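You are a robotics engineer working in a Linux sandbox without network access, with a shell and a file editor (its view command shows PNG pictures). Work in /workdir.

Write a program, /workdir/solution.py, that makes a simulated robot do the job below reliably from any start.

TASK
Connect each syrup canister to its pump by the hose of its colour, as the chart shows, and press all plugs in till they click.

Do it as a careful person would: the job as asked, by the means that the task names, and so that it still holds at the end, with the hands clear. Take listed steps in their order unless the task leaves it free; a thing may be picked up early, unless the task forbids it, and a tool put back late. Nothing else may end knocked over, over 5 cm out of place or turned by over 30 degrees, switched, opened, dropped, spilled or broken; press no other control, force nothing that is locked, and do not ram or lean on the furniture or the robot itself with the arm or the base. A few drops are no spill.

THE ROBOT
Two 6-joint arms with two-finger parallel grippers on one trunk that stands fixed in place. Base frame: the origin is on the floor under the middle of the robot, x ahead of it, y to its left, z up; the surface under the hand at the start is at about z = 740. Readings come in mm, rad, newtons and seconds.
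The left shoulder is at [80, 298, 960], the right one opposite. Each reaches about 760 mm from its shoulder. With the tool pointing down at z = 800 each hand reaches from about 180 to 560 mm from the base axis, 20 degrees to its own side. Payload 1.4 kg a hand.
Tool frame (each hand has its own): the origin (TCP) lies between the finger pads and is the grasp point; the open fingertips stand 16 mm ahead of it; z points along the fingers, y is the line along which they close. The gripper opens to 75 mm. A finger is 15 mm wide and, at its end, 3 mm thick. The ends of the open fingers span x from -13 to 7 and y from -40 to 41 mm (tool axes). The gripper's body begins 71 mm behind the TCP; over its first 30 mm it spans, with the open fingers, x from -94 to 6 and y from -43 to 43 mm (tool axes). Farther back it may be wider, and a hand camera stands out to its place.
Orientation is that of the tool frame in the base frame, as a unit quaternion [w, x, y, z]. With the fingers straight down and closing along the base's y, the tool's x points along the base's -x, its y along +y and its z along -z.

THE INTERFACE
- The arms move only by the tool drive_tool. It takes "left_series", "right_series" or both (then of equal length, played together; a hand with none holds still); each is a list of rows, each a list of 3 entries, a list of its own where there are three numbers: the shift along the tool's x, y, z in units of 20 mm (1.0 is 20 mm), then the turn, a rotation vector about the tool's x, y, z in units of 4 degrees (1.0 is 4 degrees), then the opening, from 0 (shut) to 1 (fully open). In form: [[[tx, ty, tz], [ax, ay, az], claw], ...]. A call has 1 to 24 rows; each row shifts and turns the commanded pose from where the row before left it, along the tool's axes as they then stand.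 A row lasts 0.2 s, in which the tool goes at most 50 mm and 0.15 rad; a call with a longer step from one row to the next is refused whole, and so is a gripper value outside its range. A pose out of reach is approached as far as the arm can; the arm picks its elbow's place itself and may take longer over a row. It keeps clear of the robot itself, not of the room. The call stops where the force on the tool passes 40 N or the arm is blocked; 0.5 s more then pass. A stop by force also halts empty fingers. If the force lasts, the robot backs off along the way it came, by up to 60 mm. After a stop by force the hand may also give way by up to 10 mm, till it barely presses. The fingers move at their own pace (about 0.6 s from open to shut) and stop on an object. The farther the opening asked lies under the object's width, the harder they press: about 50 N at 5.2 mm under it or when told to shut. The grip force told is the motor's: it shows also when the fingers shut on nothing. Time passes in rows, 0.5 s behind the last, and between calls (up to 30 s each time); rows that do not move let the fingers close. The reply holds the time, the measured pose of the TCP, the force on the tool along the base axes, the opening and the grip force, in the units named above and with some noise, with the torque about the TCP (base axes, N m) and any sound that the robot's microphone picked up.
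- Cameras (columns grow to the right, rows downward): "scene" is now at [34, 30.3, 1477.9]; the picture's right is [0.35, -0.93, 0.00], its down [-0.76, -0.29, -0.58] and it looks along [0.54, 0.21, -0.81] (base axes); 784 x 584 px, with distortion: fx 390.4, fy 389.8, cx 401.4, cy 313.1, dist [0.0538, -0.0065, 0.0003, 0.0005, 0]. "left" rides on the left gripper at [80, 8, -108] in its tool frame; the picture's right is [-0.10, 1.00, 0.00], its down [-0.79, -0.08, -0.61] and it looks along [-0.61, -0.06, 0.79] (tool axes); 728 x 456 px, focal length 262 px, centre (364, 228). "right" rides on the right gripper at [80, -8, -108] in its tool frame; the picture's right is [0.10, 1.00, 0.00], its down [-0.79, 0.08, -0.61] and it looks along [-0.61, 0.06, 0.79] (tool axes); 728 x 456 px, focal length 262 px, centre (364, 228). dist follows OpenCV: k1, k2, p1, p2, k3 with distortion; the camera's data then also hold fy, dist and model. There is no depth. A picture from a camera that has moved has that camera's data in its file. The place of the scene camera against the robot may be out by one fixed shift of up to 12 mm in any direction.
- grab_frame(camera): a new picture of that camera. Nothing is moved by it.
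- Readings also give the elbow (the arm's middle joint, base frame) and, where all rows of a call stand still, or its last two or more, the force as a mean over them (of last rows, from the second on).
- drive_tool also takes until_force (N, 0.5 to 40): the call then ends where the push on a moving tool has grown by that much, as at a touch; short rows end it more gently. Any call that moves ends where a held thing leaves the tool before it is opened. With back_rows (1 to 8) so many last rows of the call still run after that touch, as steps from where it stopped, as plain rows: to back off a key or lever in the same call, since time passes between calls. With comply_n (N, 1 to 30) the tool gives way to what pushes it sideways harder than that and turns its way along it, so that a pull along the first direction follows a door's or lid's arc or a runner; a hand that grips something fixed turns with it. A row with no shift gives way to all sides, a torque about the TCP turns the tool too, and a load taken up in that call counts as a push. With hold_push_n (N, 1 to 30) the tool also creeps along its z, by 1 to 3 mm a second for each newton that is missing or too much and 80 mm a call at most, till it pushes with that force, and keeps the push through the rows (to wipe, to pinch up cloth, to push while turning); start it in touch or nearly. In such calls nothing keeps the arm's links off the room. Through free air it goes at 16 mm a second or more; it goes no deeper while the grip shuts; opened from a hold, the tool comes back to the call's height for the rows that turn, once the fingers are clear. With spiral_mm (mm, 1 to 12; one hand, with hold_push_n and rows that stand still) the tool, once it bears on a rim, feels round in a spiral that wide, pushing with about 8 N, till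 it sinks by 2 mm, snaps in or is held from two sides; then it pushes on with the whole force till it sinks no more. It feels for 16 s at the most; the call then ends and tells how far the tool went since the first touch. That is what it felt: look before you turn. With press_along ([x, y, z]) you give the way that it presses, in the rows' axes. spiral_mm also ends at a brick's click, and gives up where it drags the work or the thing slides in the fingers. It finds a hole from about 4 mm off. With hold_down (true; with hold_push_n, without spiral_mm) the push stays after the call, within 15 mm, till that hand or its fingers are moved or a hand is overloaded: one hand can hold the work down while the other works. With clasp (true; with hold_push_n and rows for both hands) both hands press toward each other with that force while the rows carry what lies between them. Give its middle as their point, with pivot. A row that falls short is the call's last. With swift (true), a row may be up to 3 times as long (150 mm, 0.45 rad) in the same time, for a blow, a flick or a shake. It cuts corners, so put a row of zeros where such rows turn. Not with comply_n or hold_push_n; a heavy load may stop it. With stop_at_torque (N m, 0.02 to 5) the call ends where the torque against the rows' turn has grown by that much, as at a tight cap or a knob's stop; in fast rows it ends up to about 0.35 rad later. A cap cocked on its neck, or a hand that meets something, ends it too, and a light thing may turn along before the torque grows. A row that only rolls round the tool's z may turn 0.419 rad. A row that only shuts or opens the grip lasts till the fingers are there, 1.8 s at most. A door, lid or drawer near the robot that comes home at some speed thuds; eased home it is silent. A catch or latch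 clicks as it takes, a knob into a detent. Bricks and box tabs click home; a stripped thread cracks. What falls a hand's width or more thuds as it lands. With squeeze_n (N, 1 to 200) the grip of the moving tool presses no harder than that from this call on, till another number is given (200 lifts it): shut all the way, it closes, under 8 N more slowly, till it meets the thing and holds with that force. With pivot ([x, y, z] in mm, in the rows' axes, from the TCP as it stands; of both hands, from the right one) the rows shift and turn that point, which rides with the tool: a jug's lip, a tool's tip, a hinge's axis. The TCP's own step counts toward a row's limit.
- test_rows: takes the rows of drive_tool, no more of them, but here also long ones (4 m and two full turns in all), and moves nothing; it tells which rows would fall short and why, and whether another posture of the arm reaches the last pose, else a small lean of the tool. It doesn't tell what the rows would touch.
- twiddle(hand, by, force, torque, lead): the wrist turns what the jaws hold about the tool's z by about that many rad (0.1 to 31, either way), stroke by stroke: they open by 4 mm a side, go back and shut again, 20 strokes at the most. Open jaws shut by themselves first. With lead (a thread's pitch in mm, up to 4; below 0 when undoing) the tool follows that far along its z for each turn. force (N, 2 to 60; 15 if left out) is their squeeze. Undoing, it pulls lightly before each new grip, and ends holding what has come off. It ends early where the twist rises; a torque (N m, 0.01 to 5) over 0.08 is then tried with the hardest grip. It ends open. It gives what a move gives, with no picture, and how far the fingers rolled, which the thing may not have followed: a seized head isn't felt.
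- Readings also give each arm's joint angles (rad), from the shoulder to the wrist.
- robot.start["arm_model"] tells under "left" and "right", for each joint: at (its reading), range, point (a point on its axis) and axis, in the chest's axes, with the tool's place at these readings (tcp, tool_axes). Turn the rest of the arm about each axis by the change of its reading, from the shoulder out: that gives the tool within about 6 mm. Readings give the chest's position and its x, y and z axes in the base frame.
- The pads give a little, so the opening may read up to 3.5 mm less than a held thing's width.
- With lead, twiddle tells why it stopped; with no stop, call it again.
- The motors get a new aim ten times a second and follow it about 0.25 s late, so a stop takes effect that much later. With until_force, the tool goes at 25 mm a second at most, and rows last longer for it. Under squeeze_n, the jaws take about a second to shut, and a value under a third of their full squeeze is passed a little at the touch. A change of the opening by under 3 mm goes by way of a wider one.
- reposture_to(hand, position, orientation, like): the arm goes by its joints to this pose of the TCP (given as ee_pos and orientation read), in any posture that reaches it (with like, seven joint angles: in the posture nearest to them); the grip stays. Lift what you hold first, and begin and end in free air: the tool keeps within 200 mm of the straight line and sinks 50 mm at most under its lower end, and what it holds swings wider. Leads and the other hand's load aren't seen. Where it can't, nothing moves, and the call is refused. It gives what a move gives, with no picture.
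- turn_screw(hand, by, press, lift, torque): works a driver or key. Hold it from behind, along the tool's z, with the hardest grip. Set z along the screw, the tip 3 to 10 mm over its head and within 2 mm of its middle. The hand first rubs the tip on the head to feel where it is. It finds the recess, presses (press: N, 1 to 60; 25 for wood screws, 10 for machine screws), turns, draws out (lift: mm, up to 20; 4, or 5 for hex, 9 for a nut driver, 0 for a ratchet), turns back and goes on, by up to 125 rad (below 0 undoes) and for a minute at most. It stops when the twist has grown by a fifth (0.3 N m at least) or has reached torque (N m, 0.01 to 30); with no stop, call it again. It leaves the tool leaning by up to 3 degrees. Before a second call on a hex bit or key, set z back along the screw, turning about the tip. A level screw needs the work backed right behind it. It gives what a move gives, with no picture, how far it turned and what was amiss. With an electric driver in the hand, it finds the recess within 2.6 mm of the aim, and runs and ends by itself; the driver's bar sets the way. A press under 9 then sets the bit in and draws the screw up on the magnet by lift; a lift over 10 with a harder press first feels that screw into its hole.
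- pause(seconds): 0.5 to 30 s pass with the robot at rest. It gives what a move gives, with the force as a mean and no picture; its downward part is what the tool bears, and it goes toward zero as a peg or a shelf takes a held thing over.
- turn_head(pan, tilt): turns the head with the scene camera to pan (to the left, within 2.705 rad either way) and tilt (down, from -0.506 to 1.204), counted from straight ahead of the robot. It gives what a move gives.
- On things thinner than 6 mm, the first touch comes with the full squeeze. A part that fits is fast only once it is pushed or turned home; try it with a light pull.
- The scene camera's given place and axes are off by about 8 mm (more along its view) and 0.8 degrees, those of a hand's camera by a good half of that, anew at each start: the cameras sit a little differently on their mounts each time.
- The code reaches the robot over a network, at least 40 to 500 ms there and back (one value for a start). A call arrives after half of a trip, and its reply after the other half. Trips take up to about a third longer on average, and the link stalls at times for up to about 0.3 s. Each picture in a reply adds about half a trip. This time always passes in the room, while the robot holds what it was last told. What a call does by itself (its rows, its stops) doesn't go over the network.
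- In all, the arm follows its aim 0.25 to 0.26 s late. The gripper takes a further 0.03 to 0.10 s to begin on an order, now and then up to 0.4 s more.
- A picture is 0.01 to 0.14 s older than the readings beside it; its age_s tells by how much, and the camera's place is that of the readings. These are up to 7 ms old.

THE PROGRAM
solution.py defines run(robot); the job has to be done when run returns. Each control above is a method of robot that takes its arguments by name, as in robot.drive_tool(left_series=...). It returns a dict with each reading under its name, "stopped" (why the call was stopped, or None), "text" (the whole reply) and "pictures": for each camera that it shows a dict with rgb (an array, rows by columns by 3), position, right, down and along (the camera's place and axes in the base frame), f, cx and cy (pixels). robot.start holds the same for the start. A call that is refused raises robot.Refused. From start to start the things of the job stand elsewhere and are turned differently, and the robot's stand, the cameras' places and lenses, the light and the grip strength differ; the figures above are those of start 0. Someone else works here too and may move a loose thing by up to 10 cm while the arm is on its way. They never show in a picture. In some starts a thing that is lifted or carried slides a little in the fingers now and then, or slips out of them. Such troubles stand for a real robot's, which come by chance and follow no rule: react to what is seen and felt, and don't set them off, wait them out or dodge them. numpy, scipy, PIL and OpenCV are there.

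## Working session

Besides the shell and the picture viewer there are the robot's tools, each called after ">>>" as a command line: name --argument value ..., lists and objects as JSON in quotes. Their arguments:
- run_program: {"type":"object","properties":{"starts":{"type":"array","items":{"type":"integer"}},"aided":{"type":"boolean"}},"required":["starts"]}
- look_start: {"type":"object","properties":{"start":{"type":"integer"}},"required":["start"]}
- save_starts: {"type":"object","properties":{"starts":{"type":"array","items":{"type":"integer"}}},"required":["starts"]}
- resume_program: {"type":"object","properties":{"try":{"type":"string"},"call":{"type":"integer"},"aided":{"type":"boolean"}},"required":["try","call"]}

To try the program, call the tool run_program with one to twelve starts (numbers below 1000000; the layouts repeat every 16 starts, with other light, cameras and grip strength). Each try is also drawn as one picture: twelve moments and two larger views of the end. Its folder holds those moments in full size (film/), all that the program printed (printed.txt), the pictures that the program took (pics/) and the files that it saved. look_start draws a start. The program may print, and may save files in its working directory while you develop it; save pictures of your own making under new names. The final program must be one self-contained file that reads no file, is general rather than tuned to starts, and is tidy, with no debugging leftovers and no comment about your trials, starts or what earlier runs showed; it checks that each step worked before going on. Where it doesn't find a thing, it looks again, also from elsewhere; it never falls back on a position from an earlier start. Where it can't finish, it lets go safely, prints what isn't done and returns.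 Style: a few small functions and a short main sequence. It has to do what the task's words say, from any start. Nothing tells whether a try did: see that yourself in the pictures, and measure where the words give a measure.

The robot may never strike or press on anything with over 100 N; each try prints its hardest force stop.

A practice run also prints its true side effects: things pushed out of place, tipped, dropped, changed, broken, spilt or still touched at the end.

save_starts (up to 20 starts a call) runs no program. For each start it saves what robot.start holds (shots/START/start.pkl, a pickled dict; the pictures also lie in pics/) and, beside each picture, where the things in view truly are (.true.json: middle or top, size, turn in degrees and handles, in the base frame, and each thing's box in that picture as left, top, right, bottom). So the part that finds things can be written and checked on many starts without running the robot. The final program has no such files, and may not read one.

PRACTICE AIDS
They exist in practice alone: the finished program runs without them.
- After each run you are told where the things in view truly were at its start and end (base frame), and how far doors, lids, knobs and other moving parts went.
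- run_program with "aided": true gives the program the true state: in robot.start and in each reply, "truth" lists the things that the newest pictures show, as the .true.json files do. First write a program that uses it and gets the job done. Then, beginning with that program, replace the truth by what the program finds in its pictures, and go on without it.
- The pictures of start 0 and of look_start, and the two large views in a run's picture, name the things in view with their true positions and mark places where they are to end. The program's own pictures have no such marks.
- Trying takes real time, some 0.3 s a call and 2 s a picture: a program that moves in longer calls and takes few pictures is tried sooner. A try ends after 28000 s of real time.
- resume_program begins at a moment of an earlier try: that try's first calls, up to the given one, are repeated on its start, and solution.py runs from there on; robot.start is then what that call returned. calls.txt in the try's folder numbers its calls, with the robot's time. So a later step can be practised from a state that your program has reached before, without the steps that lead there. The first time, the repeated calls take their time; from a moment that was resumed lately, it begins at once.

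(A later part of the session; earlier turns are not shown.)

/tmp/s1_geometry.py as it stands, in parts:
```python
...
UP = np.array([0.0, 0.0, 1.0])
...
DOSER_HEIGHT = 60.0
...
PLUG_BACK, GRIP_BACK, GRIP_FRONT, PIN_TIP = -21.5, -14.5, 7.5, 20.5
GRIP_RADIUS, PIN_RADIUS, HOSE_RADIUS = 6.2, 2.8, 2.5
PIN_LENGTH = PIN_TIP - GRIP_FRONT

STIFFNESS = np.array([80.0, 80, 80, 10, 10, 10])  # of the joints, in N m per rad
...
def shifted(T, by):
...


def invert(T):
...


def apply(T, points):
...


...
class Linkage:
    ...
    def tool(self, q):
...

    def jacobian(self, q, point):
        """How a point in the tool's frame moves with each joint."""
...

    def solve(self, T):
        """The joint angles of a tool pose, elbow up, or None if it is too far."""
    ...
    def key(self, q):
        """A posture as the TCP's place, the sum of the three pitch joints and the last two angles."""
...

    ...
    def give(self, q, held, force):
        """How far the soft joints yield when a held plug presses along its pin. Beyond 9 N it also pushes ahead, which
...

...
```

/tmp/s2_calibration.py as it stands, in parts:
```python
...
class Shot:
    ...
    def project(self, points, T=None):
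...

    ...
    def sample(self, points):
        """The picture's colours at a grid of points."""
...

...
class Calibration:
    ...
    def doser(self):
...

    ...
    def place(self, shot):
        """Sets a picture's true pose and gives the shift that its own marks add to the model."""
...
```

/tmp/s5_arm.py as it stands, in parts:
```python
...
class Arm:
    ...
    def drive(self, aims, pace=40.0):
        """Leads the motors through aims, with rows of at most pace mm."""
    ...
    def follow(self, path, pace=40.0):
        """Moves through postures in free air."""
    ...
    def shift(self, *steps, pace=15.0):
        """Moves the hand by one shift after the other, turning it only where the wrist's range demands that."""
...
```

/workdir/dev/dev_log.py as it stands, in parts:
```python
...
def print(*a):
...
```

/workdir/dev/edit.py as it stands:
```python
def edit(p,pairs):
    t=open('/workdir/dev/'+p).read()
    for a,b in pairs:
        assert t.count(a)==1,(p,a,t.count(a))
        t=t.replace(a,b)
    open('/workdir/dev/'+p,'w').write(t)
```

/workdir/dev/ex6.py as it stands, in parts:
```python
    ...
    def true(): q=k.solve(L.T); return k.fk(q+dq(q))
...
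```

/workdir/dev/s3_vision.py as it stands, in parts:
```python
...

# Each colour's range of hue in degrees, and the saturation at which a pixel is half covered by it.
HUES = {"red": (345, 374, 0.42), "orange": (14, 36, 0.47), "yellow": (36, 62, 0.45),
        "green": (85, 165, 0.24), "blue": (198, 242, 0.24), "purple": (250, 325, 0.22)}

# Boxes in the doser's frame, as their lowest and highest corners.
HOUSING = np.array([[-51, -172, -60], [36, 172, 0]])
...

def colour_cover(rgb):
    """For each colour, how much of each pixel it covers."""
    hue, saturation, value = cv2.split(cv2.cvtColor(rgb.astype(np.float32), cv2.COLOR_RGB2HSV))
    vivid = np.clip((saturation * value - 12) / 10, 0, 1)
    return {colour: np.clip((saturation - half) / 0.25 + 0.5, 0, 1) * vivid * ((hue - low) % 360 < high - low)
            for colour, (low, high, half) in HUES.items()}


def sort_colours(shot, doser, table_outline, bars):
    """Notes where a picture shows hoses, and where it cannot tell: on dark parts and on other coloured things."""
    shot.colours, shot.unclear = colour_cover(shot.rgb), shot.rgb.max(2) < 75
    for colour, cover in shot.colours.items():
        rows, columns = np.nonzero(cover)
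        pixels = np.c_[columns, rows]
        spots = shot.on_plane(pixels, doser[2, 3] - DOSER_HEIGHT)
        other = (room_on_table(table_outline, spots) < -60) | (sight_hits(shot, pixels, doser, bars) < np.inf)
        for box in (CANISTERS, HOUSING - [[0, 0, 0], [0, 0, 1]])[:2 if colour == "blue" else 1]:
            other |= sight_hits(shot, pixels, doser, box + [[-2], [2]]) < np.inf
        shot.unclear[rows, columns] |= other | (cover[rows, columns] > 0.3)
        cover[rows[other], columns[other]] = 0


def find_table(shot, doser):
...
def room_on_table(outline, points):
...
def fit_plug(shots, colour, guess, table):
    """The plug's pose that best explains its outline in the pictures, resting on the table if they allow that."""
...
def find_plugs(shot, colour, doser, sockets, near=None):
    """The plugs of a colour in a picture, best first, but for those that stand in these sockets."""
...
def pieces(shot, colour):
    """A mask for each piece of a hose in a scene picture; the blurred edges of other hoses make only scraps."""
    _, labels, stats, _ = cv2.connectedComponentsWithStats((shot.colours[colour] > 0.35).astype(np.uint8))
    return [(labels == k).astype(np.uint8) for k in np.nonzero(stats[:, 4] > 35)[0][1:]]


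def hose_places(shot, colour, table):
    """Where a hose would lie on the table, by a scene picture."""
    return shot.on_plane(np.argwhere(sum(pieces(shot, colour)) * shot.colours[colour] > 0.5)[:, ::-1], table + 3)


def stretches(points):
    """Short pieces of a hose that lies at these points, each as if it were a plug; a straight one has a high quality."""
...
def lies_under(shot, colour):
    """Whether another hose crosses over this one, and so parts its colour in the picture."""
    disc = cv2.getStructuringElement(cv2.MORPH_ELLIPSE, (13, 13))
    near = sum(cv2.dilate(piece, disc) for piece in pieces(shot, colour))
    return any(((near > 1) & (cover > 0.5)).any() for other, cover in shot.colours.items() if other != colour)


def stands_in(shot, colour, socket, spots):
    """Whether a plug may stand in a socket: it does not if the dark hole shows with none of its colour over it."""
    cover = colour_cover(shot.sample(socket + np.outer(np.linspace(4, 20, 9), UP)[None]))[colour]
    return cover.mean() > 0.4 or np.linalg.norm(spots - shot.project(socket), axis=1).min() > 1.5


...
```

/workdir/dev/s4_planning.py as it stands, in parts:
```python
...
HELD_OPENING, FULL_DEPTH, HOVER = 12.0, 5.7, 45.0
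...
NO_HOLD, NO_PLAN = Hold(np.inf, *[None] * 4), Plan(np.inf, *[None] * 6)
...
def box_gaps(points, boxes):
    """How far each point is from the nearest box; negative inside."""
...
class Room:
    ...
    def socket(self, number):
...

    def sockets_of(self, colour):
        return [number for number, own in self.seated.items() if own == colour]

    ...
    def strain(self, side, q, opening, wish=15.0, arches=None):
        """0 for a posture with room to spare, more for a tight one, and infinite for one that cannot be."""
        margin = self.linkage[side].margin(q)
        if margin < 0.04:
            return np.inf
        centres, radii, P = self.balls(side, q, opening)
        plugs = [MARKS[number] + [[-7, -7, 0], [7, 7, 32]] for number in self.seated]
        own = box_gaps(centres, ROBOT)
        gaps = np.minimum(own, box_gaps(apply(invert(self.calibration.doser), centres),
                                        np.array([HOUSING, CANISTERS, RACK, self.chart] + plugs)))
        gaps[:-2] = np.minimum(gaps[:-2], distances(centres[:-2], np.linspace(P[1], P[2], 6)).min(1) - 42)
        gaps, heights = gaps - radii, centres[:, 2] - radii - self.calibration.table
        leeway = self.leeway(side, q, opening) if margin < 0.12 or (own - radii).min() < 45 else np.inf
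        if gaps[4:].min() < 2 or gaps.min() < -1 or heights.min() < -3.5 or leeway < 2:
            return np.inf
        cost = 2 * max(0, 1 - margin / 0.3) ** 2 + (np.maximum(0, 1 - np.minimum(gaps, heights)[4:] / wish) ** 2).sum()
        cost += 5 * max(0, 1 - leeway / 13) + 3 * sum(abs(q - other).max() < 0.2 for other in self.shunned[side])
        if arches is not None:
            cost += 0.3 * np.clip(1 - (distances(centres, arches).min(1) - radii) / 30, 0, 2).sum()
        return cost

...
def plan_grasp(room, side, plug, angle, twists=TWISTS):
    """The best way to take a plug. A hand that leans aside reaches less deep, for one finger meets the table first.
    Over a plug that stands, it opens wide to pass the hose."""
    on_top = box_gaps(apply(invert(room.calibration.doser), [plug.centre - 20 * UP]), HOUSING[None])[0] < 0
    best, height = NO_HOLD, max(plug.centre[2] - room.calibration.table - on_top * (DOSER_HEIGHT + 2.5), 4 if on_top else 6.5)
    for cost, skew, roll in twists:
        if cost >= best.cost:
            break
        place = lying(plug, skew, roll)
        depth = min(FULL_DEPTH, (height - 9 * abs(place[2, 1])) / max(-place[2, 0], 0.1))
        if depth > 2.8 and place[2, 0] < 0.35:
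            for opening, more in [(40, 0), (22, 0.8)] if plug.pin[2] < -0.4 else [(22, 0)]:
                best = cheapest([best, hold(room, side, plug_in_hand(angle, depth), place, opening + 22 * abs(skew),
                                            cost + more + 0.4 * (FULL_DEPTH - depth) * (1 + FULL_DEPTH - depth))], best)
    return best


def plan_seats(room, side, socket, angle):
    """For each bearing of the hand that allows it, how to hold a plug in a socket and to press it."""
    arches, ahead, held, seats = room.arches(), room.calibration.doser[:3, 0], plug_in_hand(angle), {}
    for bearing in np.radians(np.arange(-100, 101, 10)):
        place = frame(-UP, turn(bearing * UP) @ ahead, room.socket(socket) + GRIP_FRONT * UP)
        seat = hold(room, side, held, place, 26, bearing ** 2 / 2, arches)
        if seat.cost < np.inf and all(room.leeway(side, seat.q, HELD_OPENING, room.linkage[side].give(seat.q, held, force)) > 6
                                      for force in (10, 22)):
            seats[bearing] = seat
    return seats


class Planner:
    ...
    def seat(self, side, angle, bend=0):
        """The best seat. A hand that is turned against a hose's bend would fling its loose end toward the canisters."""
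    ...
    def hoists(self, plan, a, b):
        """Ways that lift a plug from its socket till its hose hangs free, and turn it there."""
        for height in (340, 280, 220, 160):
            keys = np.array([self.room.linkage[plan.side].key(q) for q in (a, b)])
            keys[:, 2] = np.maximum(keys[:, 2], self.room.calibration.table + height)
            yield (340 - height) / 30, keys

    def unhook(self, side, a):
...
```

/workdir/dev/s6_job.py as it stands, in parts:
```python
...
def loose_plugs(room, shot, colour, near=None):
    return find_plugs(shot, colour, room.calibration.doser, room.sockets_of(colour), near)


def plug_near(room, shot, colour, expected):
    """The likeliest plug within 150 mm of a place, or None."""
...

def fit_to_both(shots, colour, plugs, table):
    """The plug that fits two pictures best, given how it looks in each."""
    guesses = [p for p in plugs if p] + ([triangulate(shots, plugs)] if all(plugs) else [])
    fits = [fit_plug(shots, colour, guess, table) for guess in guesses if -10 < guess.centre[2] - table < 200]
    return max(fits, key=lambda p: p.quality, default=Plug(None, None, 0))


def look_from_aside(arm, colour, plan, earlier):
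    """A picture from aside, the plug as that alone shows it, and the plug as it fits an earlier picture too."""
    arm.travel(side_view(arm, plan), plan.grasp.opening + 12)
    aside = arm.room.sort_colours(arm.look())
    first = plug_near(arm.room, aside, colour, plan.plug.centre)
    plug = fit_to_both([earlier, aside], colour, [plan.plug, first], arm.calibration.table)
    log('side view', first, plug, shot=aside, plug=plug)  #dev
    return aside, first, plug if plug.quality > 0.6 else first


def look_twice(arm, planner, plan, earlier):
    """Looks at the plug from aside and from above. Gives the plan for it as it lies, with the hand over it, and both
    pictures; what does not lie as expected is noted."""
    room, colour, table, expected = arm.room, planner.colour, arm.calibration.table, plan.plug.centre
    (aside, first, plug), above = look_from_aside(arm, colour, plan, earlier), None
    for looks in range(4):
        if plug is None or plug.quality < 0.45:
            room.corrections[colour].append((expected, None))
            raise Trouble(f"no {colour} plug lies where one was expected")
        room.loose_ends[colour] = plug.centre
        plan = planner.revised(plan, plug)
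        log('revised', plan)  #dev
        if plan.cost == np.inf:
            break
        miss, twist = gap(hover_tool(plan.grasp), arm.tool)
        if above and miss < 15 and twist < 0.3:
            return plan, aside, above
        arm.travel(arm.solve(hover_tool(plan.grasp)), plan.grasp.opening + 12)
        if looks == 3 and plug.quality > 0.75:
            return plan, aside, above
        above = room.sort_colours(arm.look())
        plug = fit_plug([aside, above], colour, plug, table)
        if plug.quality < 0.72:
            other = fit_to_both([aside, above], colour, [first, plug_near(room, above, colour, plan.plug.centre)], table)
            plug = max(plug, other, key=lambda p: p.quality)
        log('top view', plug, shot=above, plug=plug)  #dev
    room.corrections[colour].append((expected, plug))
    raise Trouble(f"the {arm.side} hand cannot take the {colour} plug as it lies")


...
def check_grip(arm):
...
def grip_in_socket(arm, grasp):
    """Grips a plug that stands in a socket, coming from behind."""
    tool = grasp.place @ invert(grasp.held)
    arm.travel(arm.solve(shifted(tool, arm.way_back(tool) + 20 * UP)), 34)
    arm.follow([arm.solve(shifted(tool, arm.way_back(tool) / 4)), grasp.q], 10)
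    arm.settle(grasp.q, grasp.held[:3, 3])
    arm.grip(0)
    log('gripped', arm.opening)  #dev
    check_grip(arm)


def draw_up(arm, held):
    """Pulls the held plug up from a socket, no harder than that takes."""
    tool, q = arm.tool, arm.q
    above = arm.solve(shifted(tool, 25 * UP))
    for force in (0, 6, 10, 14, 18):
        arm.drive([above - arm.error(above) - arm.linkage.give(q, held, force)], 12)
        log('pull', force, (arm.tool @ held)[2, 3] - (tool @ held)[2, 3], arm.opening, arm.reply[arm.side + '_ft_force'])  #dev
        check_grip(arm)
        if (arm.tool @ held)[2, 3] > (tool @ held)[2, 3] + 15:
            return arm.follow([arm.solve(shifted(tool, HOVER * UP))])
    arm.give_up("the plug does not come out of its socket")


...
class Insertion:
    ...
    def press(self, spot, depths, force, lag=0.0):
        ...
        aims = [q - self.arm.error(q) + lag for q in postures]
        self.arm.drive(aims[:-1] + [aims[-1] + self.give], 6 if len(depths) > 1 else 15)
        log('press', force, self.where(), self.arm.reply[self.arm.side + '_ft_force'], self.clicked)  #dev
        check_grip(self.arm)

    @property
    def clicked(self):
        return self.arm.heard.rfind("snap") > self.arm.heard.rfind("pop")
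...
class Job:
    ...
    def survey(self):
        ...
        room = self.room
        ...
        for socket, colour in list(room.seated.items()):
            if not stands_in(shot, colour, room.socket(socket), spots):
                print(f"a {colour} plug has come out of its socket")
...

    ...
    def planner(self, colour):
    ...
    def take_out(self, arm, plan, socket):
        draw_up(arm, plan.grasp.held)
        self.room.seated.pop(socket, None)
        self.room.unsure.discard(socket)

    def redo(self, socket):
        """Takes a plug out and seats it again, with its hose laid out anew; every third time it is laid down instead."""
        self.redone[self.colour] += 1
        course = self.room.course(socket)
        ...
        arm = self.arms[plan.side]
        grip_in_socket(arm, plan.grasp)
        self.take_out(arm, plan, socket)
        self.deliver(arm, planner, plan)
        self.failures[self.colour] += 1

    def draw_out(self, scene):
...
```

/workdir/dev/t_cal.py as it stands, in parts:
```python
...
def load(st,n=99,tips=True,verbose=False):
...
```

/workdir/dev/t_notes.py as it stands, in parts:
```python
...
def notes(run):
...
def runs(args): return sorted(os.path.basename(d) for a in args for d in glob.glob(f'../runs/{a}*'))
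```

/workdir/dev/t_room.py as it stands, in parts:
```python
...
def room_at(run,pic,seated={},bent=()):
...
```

```bash
cd /workdir/dev; cat > e1.py <<'E'
from edit import edit
edit('s3_vision.py',[('''def colour_cover(rgb):
    """For each colour, how much of each pixel it covers."""
    hue, saturation, value = cv2.split(cv2.cvtColor(rgb.astype(np.float32), cv2.COLOR_RGB2HSV))
    vivid = np.clip((saturation * value - 12) / 10, 0, 1)
    return {colour: np.clip((saturation - half) / 0.25 + 0.5, 0, 1) * vivid * ((hue - low) % 360 < high - low)
            for colour, (low, high, half) in HUES.items()}


def sort_colours(shot, doser, table_outline, bars):
    """Notes where a picture shows hoses, and where it cannot tell: on dark parts and on other coloured things."""
    shot.colours, shot.unclear = colour_cover(shot.rgb), shot.rgb.max(2) < 75
    for colour, cover in shot.colours.items():
        rows, columns = np.nonzero(cover)
''','''def colour_cover(rgb):
    """For each colour, how much of each pixel it covers."""
    hue, saturation, value = cv2.split(cv2.cvtColor(rgb.astype(np.float32), cv2.COLOR_RGB2HSV))
    vivid = np.clip((saturation * value - 12) / 10, 0, 1)
    return {colour: np.clip((saturation - half) / 0.25 + 0.5, 0, 1) * vivid * ((hue - low) % 360 < high - low)
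            for colour, (low, high, half) in HUES.items()}


def colour_traces(rgb):
    """For each colour, the pixels that it tints against the ground round them, as even a thin hose does."""
    ground = cv2.medianBlur(rgb, 17).astype(np.float32)
    hue, saturation, value = cv2.split(cv2.cvtColor(rgb / (ground + 1), cv2.COLOR_RGB2HSV))
    tinted = (saturation * value > 0.17) & (ground.min(2) > 55)
    return {colour: tinted & ((hue - low) % 360 < high - low) for colour, (low, high, _) in HUES.items()}


def sort_colours(shot, doser, table_outline, bars):
    """Notes where a picture shows hoses, and where it cannot tell: on dark parts and on other coloured things."""
    shot.colours, shot.traces, shot.unclear = colour_cover(shot.rgb), colour_traces(shot.rgb), shot.rgb.max(2) < 75
    for colour, cover in shot.colours.items():
        rows, columns = np.nonzero(cover + shot.traces[colour])
'''),
('''        shot.unclear[rows, columns] |= other | (cover[rows, columns] > 0.3)
        cover[rows[other], columns[other]] = 0
''','''        shot.unclear[rows, columns] |= cover[rows, columns] > 0.3 * ~other
        cover[rows[other], columns[other]] = shot.traces[colour][rows[other], columns[other]] = 0
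'''),
('''cv2.connectedComponentsWithStats((shot.colours[colour] > 0.35).astype(np.uint8))''','''cv2.connectedComponentsWithStats(shot.traces[colour].astype(np.uint8))'''),
('''np.argwhere(sum(pieces(shot, colour)) * shot.colours[colour] > 0.5)[:, ::-1]''','''np.argwhere(sum(pieces(shot, colour)) * shot.traces[colour])[:, ::-1]'''),
('''any(((near > 1) & (cover > 0.5)).any() for other, cover in shot.colours.items() if other != colour)''','''any(((near > 1) & piece).any() for other in HUES if other != colour for piece in pieces(shot, other))'''),
])
E
python3 e1.py; cat > t_thin.py <<'E'
from t_room import *
COL=dict(red=(0,0,255),orange=(0,140,255),yellow=(0,255,255),green=(0,255,0),blue=(255,80,0),purple=(255,0,200))
ims=[]
for run in runs(['016','019','024','025','029']):
    N=notes(run); sv=[n for n in N if n['tag']=='survey']
    room,s=room_at(run,sv[0]['pic']); c=room.calibration
    print(run,{k:(len(v),len(stretches(v)),'U' if lies_under(s,k) else '') for k,v in room.hoses.items()})
    if run in sys.argv[1:]:
        im=(s.rgb[...,::-1]*0.35).astype(np.uint8)
        for k in COL:
            for p in pieces(s,k): im[p>0]=COL[k]
        ims.append(im[120:500])
cv2.imwrite('/tmp/m.png',np.vstack([np.hstack(ims[i:i+2]) for i in range(0,len(ims),2)]))
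E
python3 t_thin.py 016_start13 024_start18 024_start19 024_start24 029_start57 019_start15
```

```text
016_start11 {'red': (525, 13, ''), 'orange': (644, 14, ''), 'yellow': (598, 14, ''), 'green': (370, 12, ''), 'blue': (366, 10, ''), 'purple': (484, 14, 'U')}
016_start13 {'red': (427, 14, ''), 'orange': (513, 14, ''), 'yellow': (450, 14, ''), 'green': (83, 2, ''), 'blue': (448, 14, 'U'), 'purple': (146, 5, '')}
016_start14 {'red': (255, 11, 'U'), 'orange': (497, 14, ''), 'yellow': (481, 14, ''), 'green': (124, 4, ''), 'blue': (486, 14, ''), 'purple': (241, 13, '')}
016_start4 {'red': (484, 14, ''), 'orange': (706, 14, ''), 'yellow': (464, 13, ''), 'green': (406, 13, ''), 'blue': (556, 14, 'U'), 'purple': (516, 14, '')}
016_start6 {'red': (573, 14, ''), 'orange': (557, 13, 'U'), 'yellow': (616, 15, ''), 'green': (184, 7, ''), 'blue': (618, 14, 'U'), 'purple': (346, 13, '')}
016_start9 {'red': (484, 14, ''), 'orange': (699, 14, ''), 'yellow': (540, 13, ''), 'green': (339, 13, ''), 'blue': (402, 10, ''), 'purple': (545, 14, '')}
019_start0 {'red': (501, 14, ''), 'orange': (647, 14, ''), 'yellow': (614, 14, ''), 'green': (452, 13, ''), 'blue': (484, 12, ''), 'purple': (584, 13, 'U')}
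019_start1 {'red': (360, 13, ''), 'orange': (675, 14, ''), 'yellow': (399, 14, 'U'), 'green': (151, 4, ''), 'blue': (455, 14, ''), 'purple': (364, 13, 'U')}
019_start13 {'red': (426, 14, ''), 'orange': (515, 14, ''), 'yellow': (449, 14, ''), 'green': (99, 4, ''), 'blue': (447, 14, 'U'), 'purple': (155, 6, '')}
019_start15 {'red': (429, 14, ''), 'orange': (757, 14, ''), 'yellow': (549, 13, ''), 'green': (283, 10, ''), 'blue': (499, 12, ''), 'purple': (543, 14, '')}
019_start2 {'red': (442, 13, 'U'), 'orange': (633, 14, ''), 'yellow': (357, 10, ''), 'green': (241, 10, 'U'), 'blue': (448, 13, 'U'), 'purple': (359, 14, '')}
019_start6 {'red': (579, 14, ''), 'orange': (557, 13, 'U'), 'yellow': (615, 15, ''), 'green': (185, 7, ''), 'blue': (620, 14, 'U'), 'purple': (349, 13, '')}
024_start18 {'red': (286, 13, 'U'), 'orange': (534, 14, ''), 'yellow': (262, 9, ''), 'green': (102, 4, ''), 'blue': (279, 12, ''), 'purple': (172, 9, '')}
024_start19 {'red': (302, 13, ''), 'orange': (459, 13, 'U'), 'yellow': (391, 14, ''), 'green': (104, 3, ''), 'blue': (267, 11, ''), 'purple': (237, 10, '')}
024_start21 {'red': (493, 14, ''), 'orange': (696, 14, ''), 'yellow': (566, 13, ''), 'green': (201, 8, 'U'), 'blue': (621, 15, ''), 'purple': (518, 14, 'U')}
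024_start23 {'red': (408, 13, ''), 'orange': (759, 14, ''), 'yellow': (557, 14, ''), 'green': (415, 13, ''), 'blue': (443, 12, ''), 'purple': (533, 13, 'U')}
024_start24 {'red': (509, 14, ''), 'orange': (635, 14, ''), 'yellow': (622, 14, ''), 'green': (117, 3, ''), 'blue': (565, 14, ''), 'purple': (315, 10, '')}
024_start26 {'red': (285, 14, ''), 'orange': (496, 14, ''), 'yellow': (340, 14, 'U'), 'green': (199, 8, ''), 'blue': (384, 13, 'U'), 'purple': (356, 14, '')}
025_start21 {'red': (494, 14, ''), 'orange': (699, 14, ''), 'yellow': (570, 13, ''), 'green': (231, 10, 'U'), 'blue': (623, 15, ''), 'purple': (522, 14, '')}
025_start25 {'red': (695, 14, ''), 'orange': (870, 14, ''), 'yellow': (728, 13, ''), 'green': (569, 14, ''), 'blue': (557, 10, ''), 'purple': (737, 14, '')}
025_start37 {'red': (596, 14, ''), 'orange': (779, 14, ''), 'yellow': (640, 13, ''), 'green': (389, 13, 'U'), 'blue': (692, 14, ''), 'purple': (610, 14, '')}
029_start41 {'red': (474, 14, ''), 'orange': (716, 14, ''), 'yellow': (539, 13, ''), 'green': (463, 13, ''), 'blue': (424, 10, ''), 'purple': (573, 14, '')}
029_start53 {'red': (411, 14, ''), 'orange': (549, 14, ''), 'yellow': (475, 13, ''), 'green': (165, 7, 'U'), 'blue': (490, 14, ''), 'purple': (402, 14, 'U')}
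029_start57 {'red': (384, 14, ''), 'orange': (586, 14, ''), 'yellow': (436, 13, ''), 'green': (132, 4, ''), 'blue': (313, 10, ''), 'purple': (383, 13, '')}
029_start69 {'red': (387, 14, ''), 'orange': (620, 14, ''), 'yellow': (470, 13, ''), 'green': (97, 3, ''), 'blue': (484, 14, ''), 'purple': (433, 14, 'U')}
```

View /tmp/m.png

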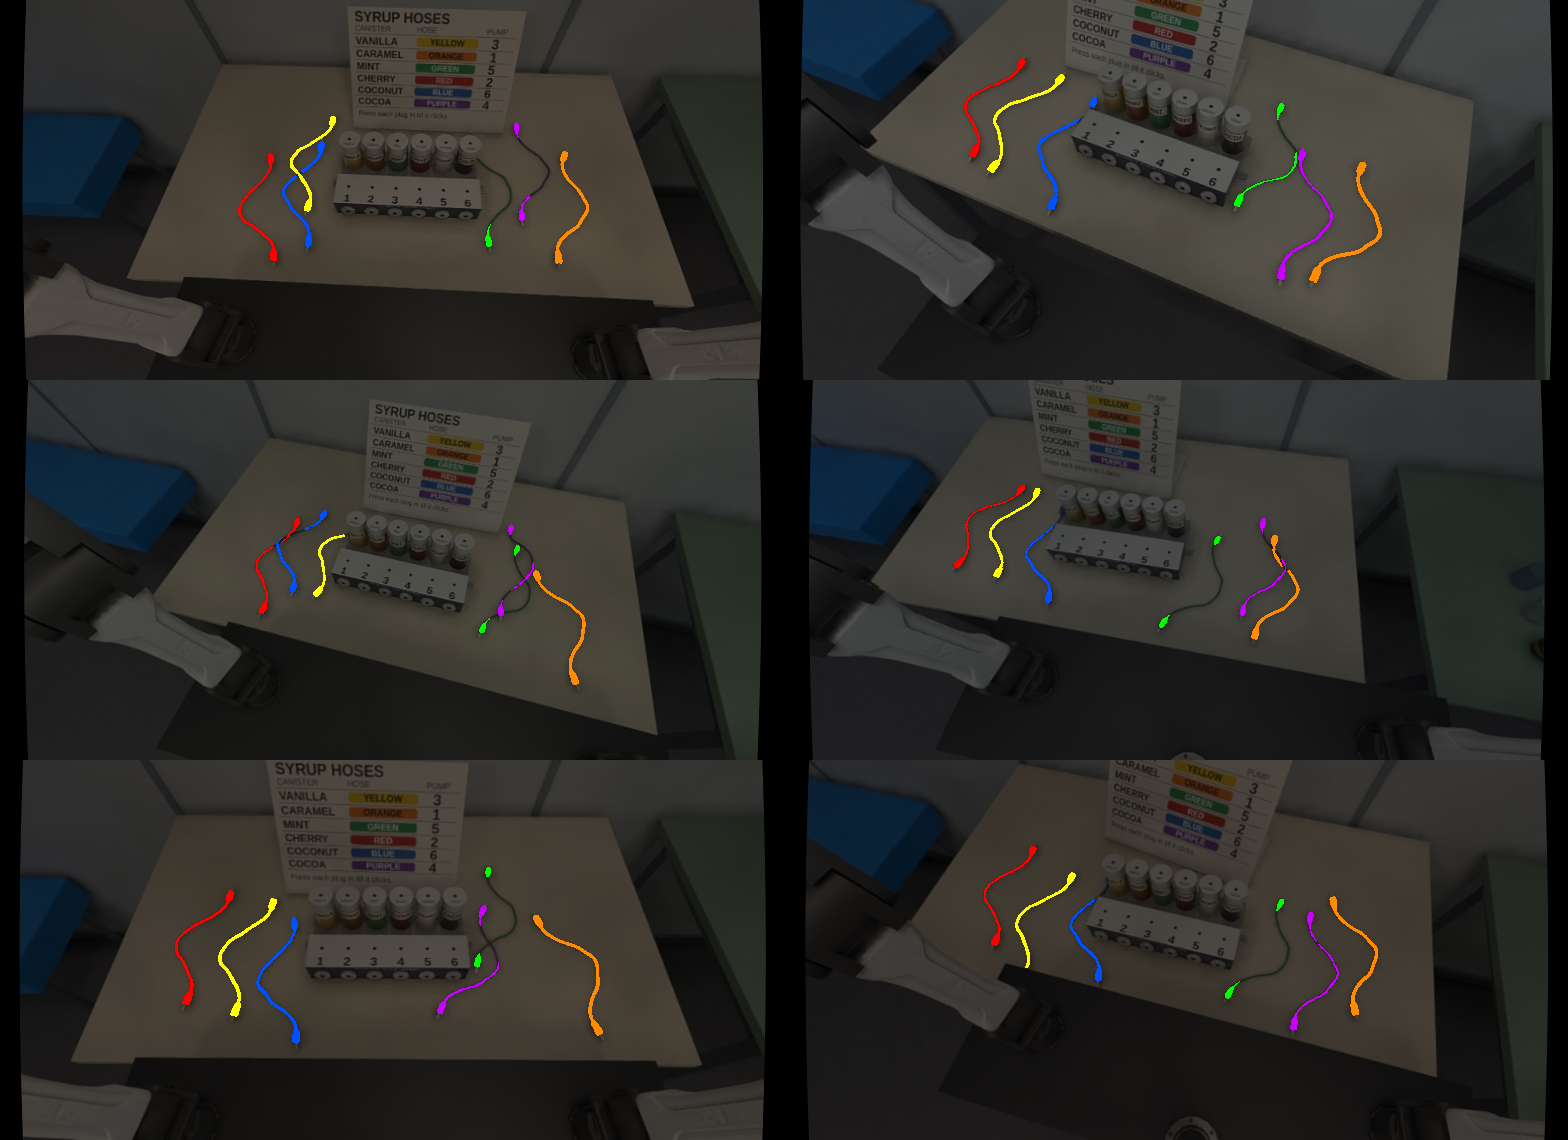

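```bash
cd /workdir/dev; cat > e1.py <<'E'
from edit import edit
edit('s3_vision.py',[('''    tinted = (saturation * value > 0.17) & (ground.min(2) > 55)
    return {colour: tinted & ((hue - low) % 360 < high - low) for colour, (low, high, _) in HUES.items()}
''','''    tint = saturation * value * (ground.min(2) > 55)
    return {colour: (tint > 0.38 * half) & ((hue - low) % 360 < high - low) for colour, (low, high, half) in HUES.items()}
''')])
E
python3 e1.py; python3 t_thin.py 016_start13 024_start18 024_start19 024_start24 029_start57 019_start15
```

```text
016_start11 {'red': (546, 14, ''), 'orange': (631, 14, ''), 'yellow': (598, 14, ''), 'green': (565, 13, ''), 'blue': (610, 13, ''), 'purple': (758, 15, 'U')}
016_start13 {'red': (436, 14, ''), 'orange': (506, 14, ''), 'yellow': (448, 14, ''), 'green': (356, 11, ''), 'blue': (595, 14, 'U'), 'purple': (508, 14, '')}
016_start14 {'red': (263, 11, 'U'), 'orange': (491, 14, ''), 'yellow': (481, 14, ''), 'green': (424, 14, ''), 'blue': (624, 14, ''), 'purple': (465, 14, '')}
016_start4 {'red': (498, 14, ''), 'orange': (690, 14, ''), 'yellow': (463, 13, ''), 'green': (648, 14, ''), 'blue': (756, 15, 'U'), 'purple': (757, 14, '')}
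016_start6 {'red': (596, 14, ''), 'orange': (545, 13, 'U'), 'yellow': (615, 15, ''), 'green': (365, 10, ''), 'blue': (801, 18, 'U'), 'purple': (505, 14, 'U')}
016_start9 {'red': (512, 14, ''), 'orange': (692, 14, ''), 'yellow': (540, 13, ''), 'green': (637, 13, ''), 'blue': (727, 17, 'U'), 'purple': (803, 14, '')}
019_start0 {'red': (521, 14, ''), 'orange': (638, 14, ''), 'yellow': (611, 14, ''), 'green': (717, 14, ''), 'blue': (752, 16, ''), 'purple': (825, 14, 'U')}
019_start1 {'red': (377, 14, ''), 'orange': (661, 14, ''), 'yellow': (398, 14, 'U'), 'green': (549, 14, ''), 'blue': (661, 15, ''), 'purple': (612, 14, 'U')}
019_start13 {'red': (437, 14, ''), 'orange': (505, 14, ''), 'yellow': (448, 14, ''), 'green': (357, 11, ''), 'blue': (603, 15, 'U'), 'purple': (519, 14, '')}
019_start15 {'red': (445, 14, ''), 'orange': (744, 13, ''), 'yellow': (547, 13, ''), 'green': (556, 14, ''), 'blue': (650, 13, ''), 'purple': (789, 14, '')}
019_start2 {'red': (462, 14, 'U'), 'orange': (624, 14, ''), 'yellow': (357, 10, ''), 'green': (490, 13, 'U'), 'blue': (586, 15, 'U'), 'purple': (533, 14, '')}
019_start6 {'red': (591, 14, ''), 'orange': (548, 13, 'U'), 'yellow': (613, 15, ''), 'green': (367, 10, ''), 'blue': (799, 18, 'U'), 'purple': (513, 14, 'U')}
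024_start18 {'red': (302, 13, 'U'), 'orange': (521, 14, ''), 'yellow': (261, 9, ''), 'green': (356, 13, 'U'), 'blue': (441, 14, 'U'), 'purple': (428, 14, '')}
024_start19 {'red': (322, 14, ''), 'orange': (451, 13, 'U'), 'yellow': (389, 14, ''), 'green': (418, 14, ''), 'blue': (409, 11, ''), 'purple': (449, 13, '')}
024_start21 {'red': (517, 14, ''), 'orange': (683, 14, ''), 'yellow': (564, 13, ''), 'green': (525, 13, 'U'), 'blue': (814, 16, ''), 'purple': (720, 14, 'U')}
024_start23 {'red': (426, 13, ''), 'orange': (746, 14, ''), 'yellow': (556, 14, ''), 'green': (637, 13, ''), 'blue': (714, 16, ''), 'purple': (785, 13, 'U')}
024_start24 {'red': (526, 14, ''), 'orange': (628, 14, ''), 'yellow': (621, 14, ''), 'green': (439, 14, ''), 'blue': (779, 15, ''), 'purple': (643, 14, 'U')}
024_start26 {'red': (300, 14, ''), 'orange': (487, 14, ''), 'yellow': (340, 14, 'U'), 'green': (483, 13, ''), 'blue': (521, 14, ''), 'purple': (564, 14, '')}
025_start21 {'red': (513, 14, ''), 'orange': (686, 14, ''), 'yellow': (567, 13, ''), 'green': (521, 13, 'U'), 'blue': (824, 16, ''), 'purple': (719, 14, '')}
025_start25 {'red': (705, 14, ''), 'orange': (857, 14, ''), 'yellow': (726, 13, ''), 'green': (872, 14, ''), 'blue': (766, 13, ''), 'purple': (995, 14, '')}
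025_start37 {'red': (617, 14, ''), 'orange': (767, 14, ''), 'yellow': (640, 13, ''), 'green': (616, 13, 'U'), 'blue': (952, 16, ''), 'purple': (805, 14, '')}
029_start41 {'red': (499, 14, ''), 'orange': (704, 14, ''), 'yellow': (539, 13, ''), 'green': (682, 14, ''), 'blue': (596, 12, ''), 'purple': (811, 14, '')}
029_start53 {'red': (426, 14, ''), 'orange': (538, 14, ''), 'yellow': (475, 13, ''), 'green': (429, 13, 'U'), 'blue': (666, 15, ''), 'purple': (570, 14, 'U')}
029_start57 {'red': (405, 14, ''), 'orange': (579, 14, ''), 'yellow': (435, 13, ''), 'green': (509, 13, ''), 'blue': (508, 15, ''), 'purple': (669, 14, '')}
029_start69 {'red': (402, 14, ''), 'orange': (611, 14, ''), 'yellow': (466, 13, ''), 'green': (448, 13, 'U'), 'blue': (641, 14, ''), 'purple': (635, 14, 'U')}
```

View /tmp/m.png

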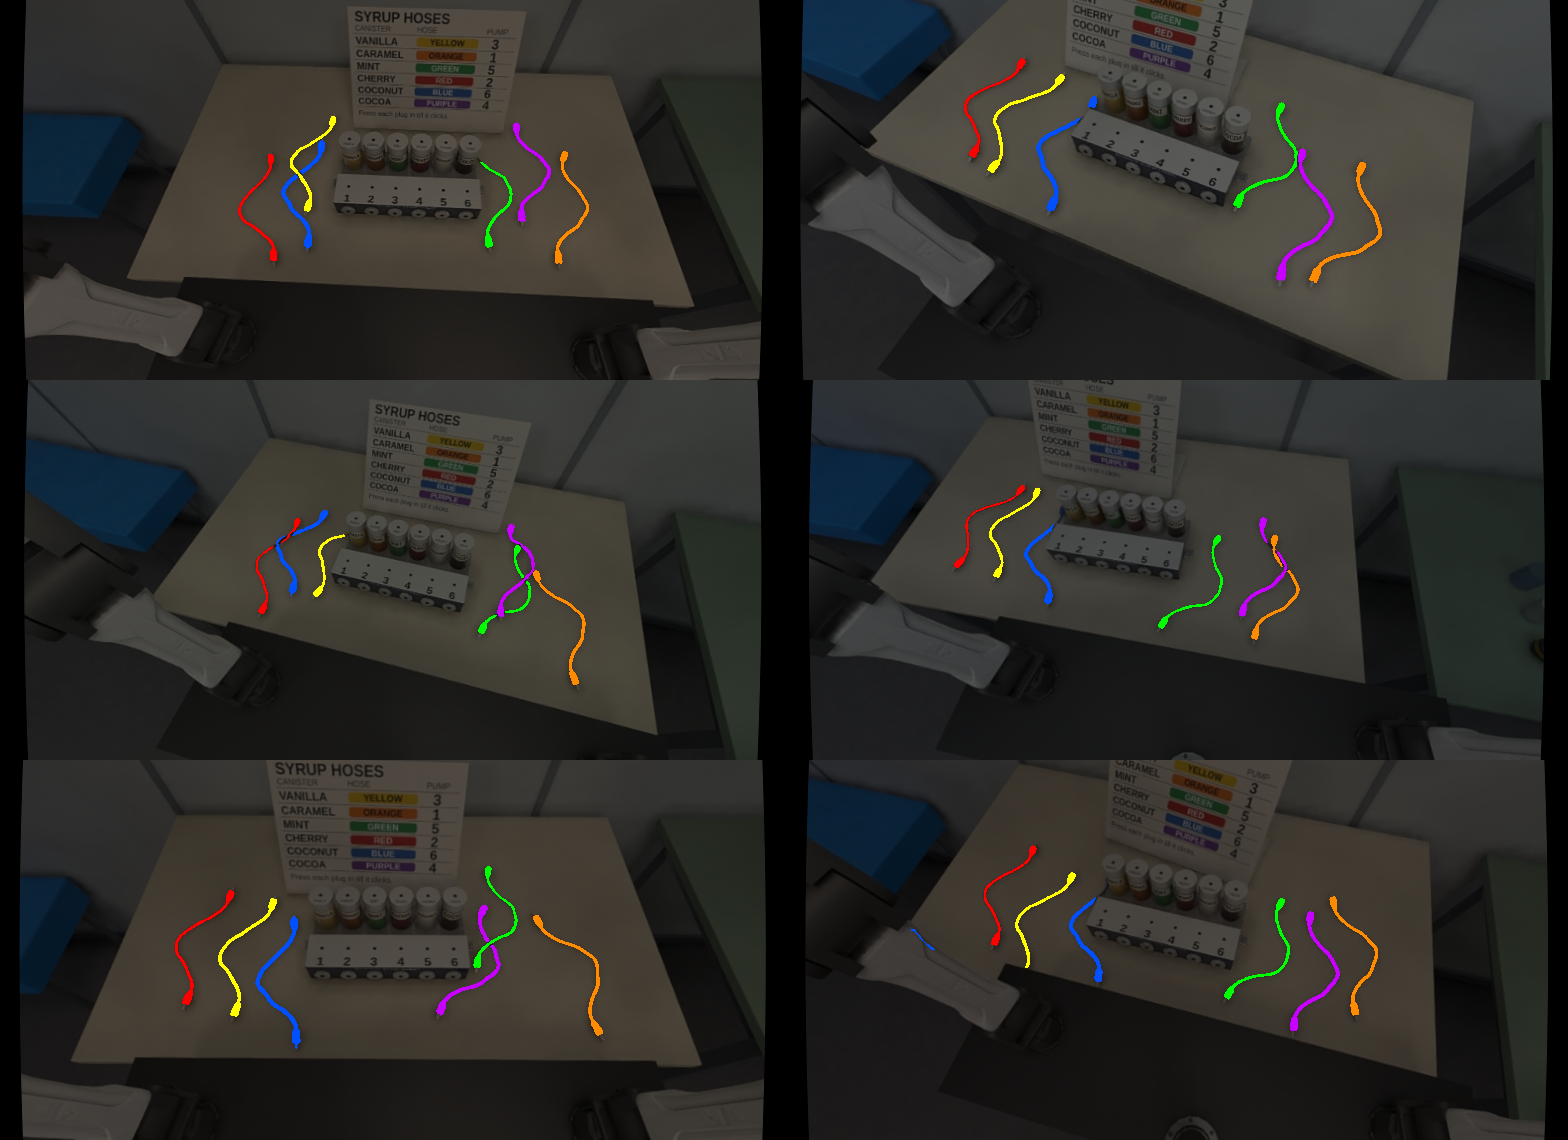

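```bash
cd /workdir/dev; cat > e1.py <<'E'
from edit import edit
edit('s3_vision.py',[('''# Each colour's range of hue in degrees, and the saturation at which a pixel is half covered by it.
HUES = {"red": (345, 374, 0.42), "orange": (14, 36, 0.47), "yellow": (36, 62, 0.45),
        "green": (85, 165, 0.24), "blue": (198, 242, 0.24), "purple": (250, 325, 0.22)}
''','''# Each colour's range of hue in degrees, the saturation at which a pixel is half covered by it, and its faintest tint.
HUES = {"red": (345, 374, 0.42, 0.16), "orange": (14, 36, 0.47, 0.17), "yellow": (36, 62, 0.45, 0.17),
        "green": (85, 165, 0.24, 0.09), "blue": (198, 242, 0.24, 0.15), "purple": (250, 325, 0.22, 0.09)}
'''),
('for colour, (low, high, half) in HUES.items()}\n\n\ndef colour_traces','for colour, (low, high, half, _) in HUES.items()}\n\n\ndef colour_traces'),
('''{colour: (tint > 0.38 * half) & ((hue - low) % 360 < high - low) for colour, (low, high, half) in HUES.items()}''','''{colour: (tint > least) & ((hue - low) % 360 < high - low) for colour, (low, high, _, least) in HUES.items()}'''),
('''def stands_in(shot, colour, socket, spots):
    """Whether a plug may stand in a socket: it does not if the dark hole shows with none of its colour over it."""
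    cover = colour_cover(shot.sample(socket + np.outer(np.linspace(4, 20, 9), UP)[None]))[colour]
    return cover.mean() > 0.4 or np.linalg.norm(spots - shot.project(socket), axis=1).min() > 1.5
''','''def shows_empty(shot, socket, spots):
    """Whether a socket's dark hole shows, with no colour where a plug would stand."""
    covers = colour_cover(shot.sample(socket + np.outer(np.linspace(6, 22, 9), UP)[None]))
    return sum(covers.values()).mean() < 0.1 and np.linalg.norm(spots - shot.project(socket), axis=1).min() < 1.5
'''),
])
edit('s4_planning.py',[('''    def sockets_of(self, colour):''','''    def ground(self, point):
        """The height of what a plug at a point lies on: the table or the doser's top."""
        on_top = box_gaps(apply(invert(self.calibration.doser), [point - 20 * UP]), HOUSING[None])[0] < 0
        return self.calibration.table + DOSER_HEIGHT * on_top

    def sockets_of(self, colour):'''),
('''    on_top = box_gaps(apply(invert(room.calibration.doser), [plug.centre - 20 * UP]), HOUSING[None])[0] < 0
    best, height = NO_HOLD, max(plug.centre[2] - room.calibration.table - on_top * (DOSER_HEIGHT + 2.5), 4 if on_top else 6.5)
''','''    ground = room.ground(plug.centre)
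    best, height = NO_HOLD, max(plug.centre[2] - ground, 6.5) - 2.5 * (ground > room.calibration.table)
'''),
('cost += 5 * max(0, 1 - leeway / 13) +','cost += 5 * max(0, 1 - leeway / 16) +'),
('''        if seat.cost < np.inf and all(room.leeway(side, seat.q, HELD_OPENING, room.linkage[side].give(seat.q, held, force)) > 6
                                      for force in (10, 22)):
            seats[bearing] = seat
''','''        if seat.cost < np.inf:
            leeway = min(room.leeway(side, seat.q, HELD_OPENING, room.linkage[side].give(seat.q, held, f)) for f in (5, 10, 22))
            if leeway > 8:
                seats[bearing] = seat._replace(cost=seat.cost + max(0, 18 - leeway) / 3)
'''),
('''        """Ways that lift a plug from its socket till its hose hangs free, and turn it there."""
        for height in (340, 280, 220, 160):
            keys = np.array([self.room.linkage[plan.side].key(q) for q in (a, b)])
            keys[:, 2] = np.maximum(keys[:, 2], self.room.calibration.table + height)
            yield (340 - height) / 30, keys
''','''        """Ways that lift a plug from its socket till its hose hangs free, turn it there, and let it down before the doser."""
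        start, end = (self.room.linkage[plan.side].key(q) for q in (a, b))
        aside = np.copysign(1, -plan.goal.place[:3, 0] @ self.doser[:3, 1])
        for height, ahead, across in itertools.product((340, 280, 220, 160), (110, 80, 50, 0), (0, 50)):
            keys = np.array([start, end, end])
            keys[1:, :3] += self.doser[:3, :3] @ [-ahead, aside * across, 0]
            keys[:, 2] = np.maximum(keys[:, 2], self.room.calibration.table + np.minimum(height, [height, height, 190]))
            yield (340 - height) / 30 + (110 - ahead) / 25 + across / 100, keys
'''),
])
edit('s6_job.py',[('''    return find_plugs(shot, colour, room.calibration.doser, room.sockets_of(colour), near)
''','''    """The plugs in a picture that lie over the table, and no farther from a connected end than a hose is long."""
    sockets = room.sockets_of(colour)
    return [plug for plug in find_plugs(shot, colour, room.calibration.doser, sockets, near)
            if room_on_table(room.outline, plug.centre) > 5
            and all(np.linalg.norm(plug.centre - room.socket(socket)) < HOSE_LENGTH for socket in sockets)]
'''),
('''def fit_to_both(shots, colour, plugs, table):''','''def fit_to_both(room, shots, colour, plugs):'''),
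('''    fits = [fit_plug(shots, colour, guess, table) for guess in guesses if -10 < guess.centre[2] - table < 200]''',
 '''    fits = [fit_plug(shots, colour, p, room.ground(p.centre)) for p in guesses if -10 < p.centre[2] - room.calibration.table < 200]'''),
('fit_to_both([earlier, aside], colour, [plan.plug, first], arm.calibration.table)','fit_to_both(arm.room, [earlier, aside], colour, [plan.plug, first])'),
('room, colour, table, expected = arm.room, planner.colour, arm.calibration.table, plan.plug.centre','room, colour, expected = arm.room, planner.colour, plan.plug.centre'),
('plug = fit_plug([aside, above], colour, plug, table)','plug = fit_plug([aside, above], colour, plug, room.ground(plug.centre))'),
('fit_to_both([aside, above], colour, [first, plug_near(room, above, colour, plan.plug.centre)], table)','fit_to_both(room, [aside, above], colour, [first, plug_near(room, above, colour, plan.plug.centre)])'),
('if not stands_in(shot, colour, room.socket(socket), spots):','if shows_empty(shot, room.socket(socket), spots):'),
('''    log('gripped', arm.opening)  #dev
    check_grip(arm)
''','''    log('gripped', arm.opening)  #dev
'''),
('''    above = arm.solve(shifted(tool, 25 * UP))
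    for force''','''    above = q + np.linalg.pinv(arm.linkage.jacobian(q, held[:3, 3])) @ (25 * UP)
    for force'''),
('''            return arm.follow([arm.solve(shifted(tool, HOVER * UP))])''','''            return arm.shift(tool[:3, 3] + HOVER * UP - arm.tool[:3, 3])'''),
('''        self.arm.drive(aims[:-1] + [aims[-1] + self.give], 6 if len(depths) > 1 else 15)
''','''        try:
            self.arm.drive(aims[:-1] + [aims[-1] + self.give], 6 if len(depths) > 1 else 15)
        except Trouble:
            if not self.clicked:
                raise
'''),
('''        grip_in_socket(arm, plan.grasp)
''','''        grip_in_socket(arm, plan.grasp)
        if arm.opening < HOSE_RADIUS:
            self.forget(socket)
        check_grip(arm)
'''),
('''        draw_up(arm, plan.grasp.held)
        self.room.seated.pop(socket, None)
        self.room.unsure.discard(socket)
''','''        draw_up(arm, plan.grasp.held)
        self.forget(socket)

    def forget(self, socket):
        self.room.seated.pop(socket, None)
        self.room.unsure.discard(socket)
'''),
])
edit('s1_geometry.py',[('PIN_LENGTH = PIN_TIP - GRIP_FRONT\n','PIN_LENGTH, HOSE_LENGTH = PIN_TIP - GRIP_FRONT, 350.0\n')])
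E
python3 e1.py; grep -n "HUES" s*.py | cut -c1-150; python3 - <<'E'
import json,glob
import numpy as np
t=json.load(open(sorted(glob.glob('/workdir/shots/0/pics/*scene*.true.json'))[0]))
print([x for x in (t if isinstance(t,list) else t.get('things',t)) if 'yellow' in x['name']])
E
```

```text
s3_vision.py:6:HUES = {"red": (345, 374, 0.42, 0.16), "orange": (14, 36, 0.47, 0.17), "yellow": (36, 62, 0.45, 0.17),
s3_vision.py:30:            for colour, (low, high, half, _) in HUES.items()}
s3_vision.py:38:    return {colour: (tint > least) & ((hue - low) % 360 < high - low) for colour, (low, high, _, least) in HUES.items()}
s3_vision.py:256:    return any(((near > 1) & piece).any() for other in HUES if other != colour for piece in pieces(shot, other))
s4_planning.py:57:        self.shunned, self.corrections = {side: [] for side in SIDES}, {colour: [] for colour in HUES}
s4_planning.py:84:        for colour in HUES:
s6_job.py:463:        room.hoses = {colour: hose_places(shot, colour, self.calibration.table) for colour in HUES}
s6_job.py:631:        missing = self.unfinished() if self.wanted else list(HUES)
[{'name': 'yellow hose', 'centre': [405.0, 582.0, 743.0], 'corners': [[280.0, 549.0, 746.0], [528.0, 538.0, 746.0], [528.0, 538.0, 746.0], [280.0, 549.0, 746.0]], 'top_z': 746.0, 'box': [200, 283, 226, 348]}, {'name': 'yellow hose plug', 'centre': [261.0, 550.0, 746.0], 'size': [14.0, 14.0, 41.0], 'yaw': -93.0, 'tilt': 90, 'foot_top_z': [737.0, 756.0], 'box': [185, 346, 202, 364]}, {'name': 'yellow hose plug', 'centre': [546.0, 537.0, 746.0], 'size': [14.0, 14.0, 41.0], 'yaw': -93.0, 'tilt': 90, 'foot_top_z': [737.0, 756.0]}]
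```

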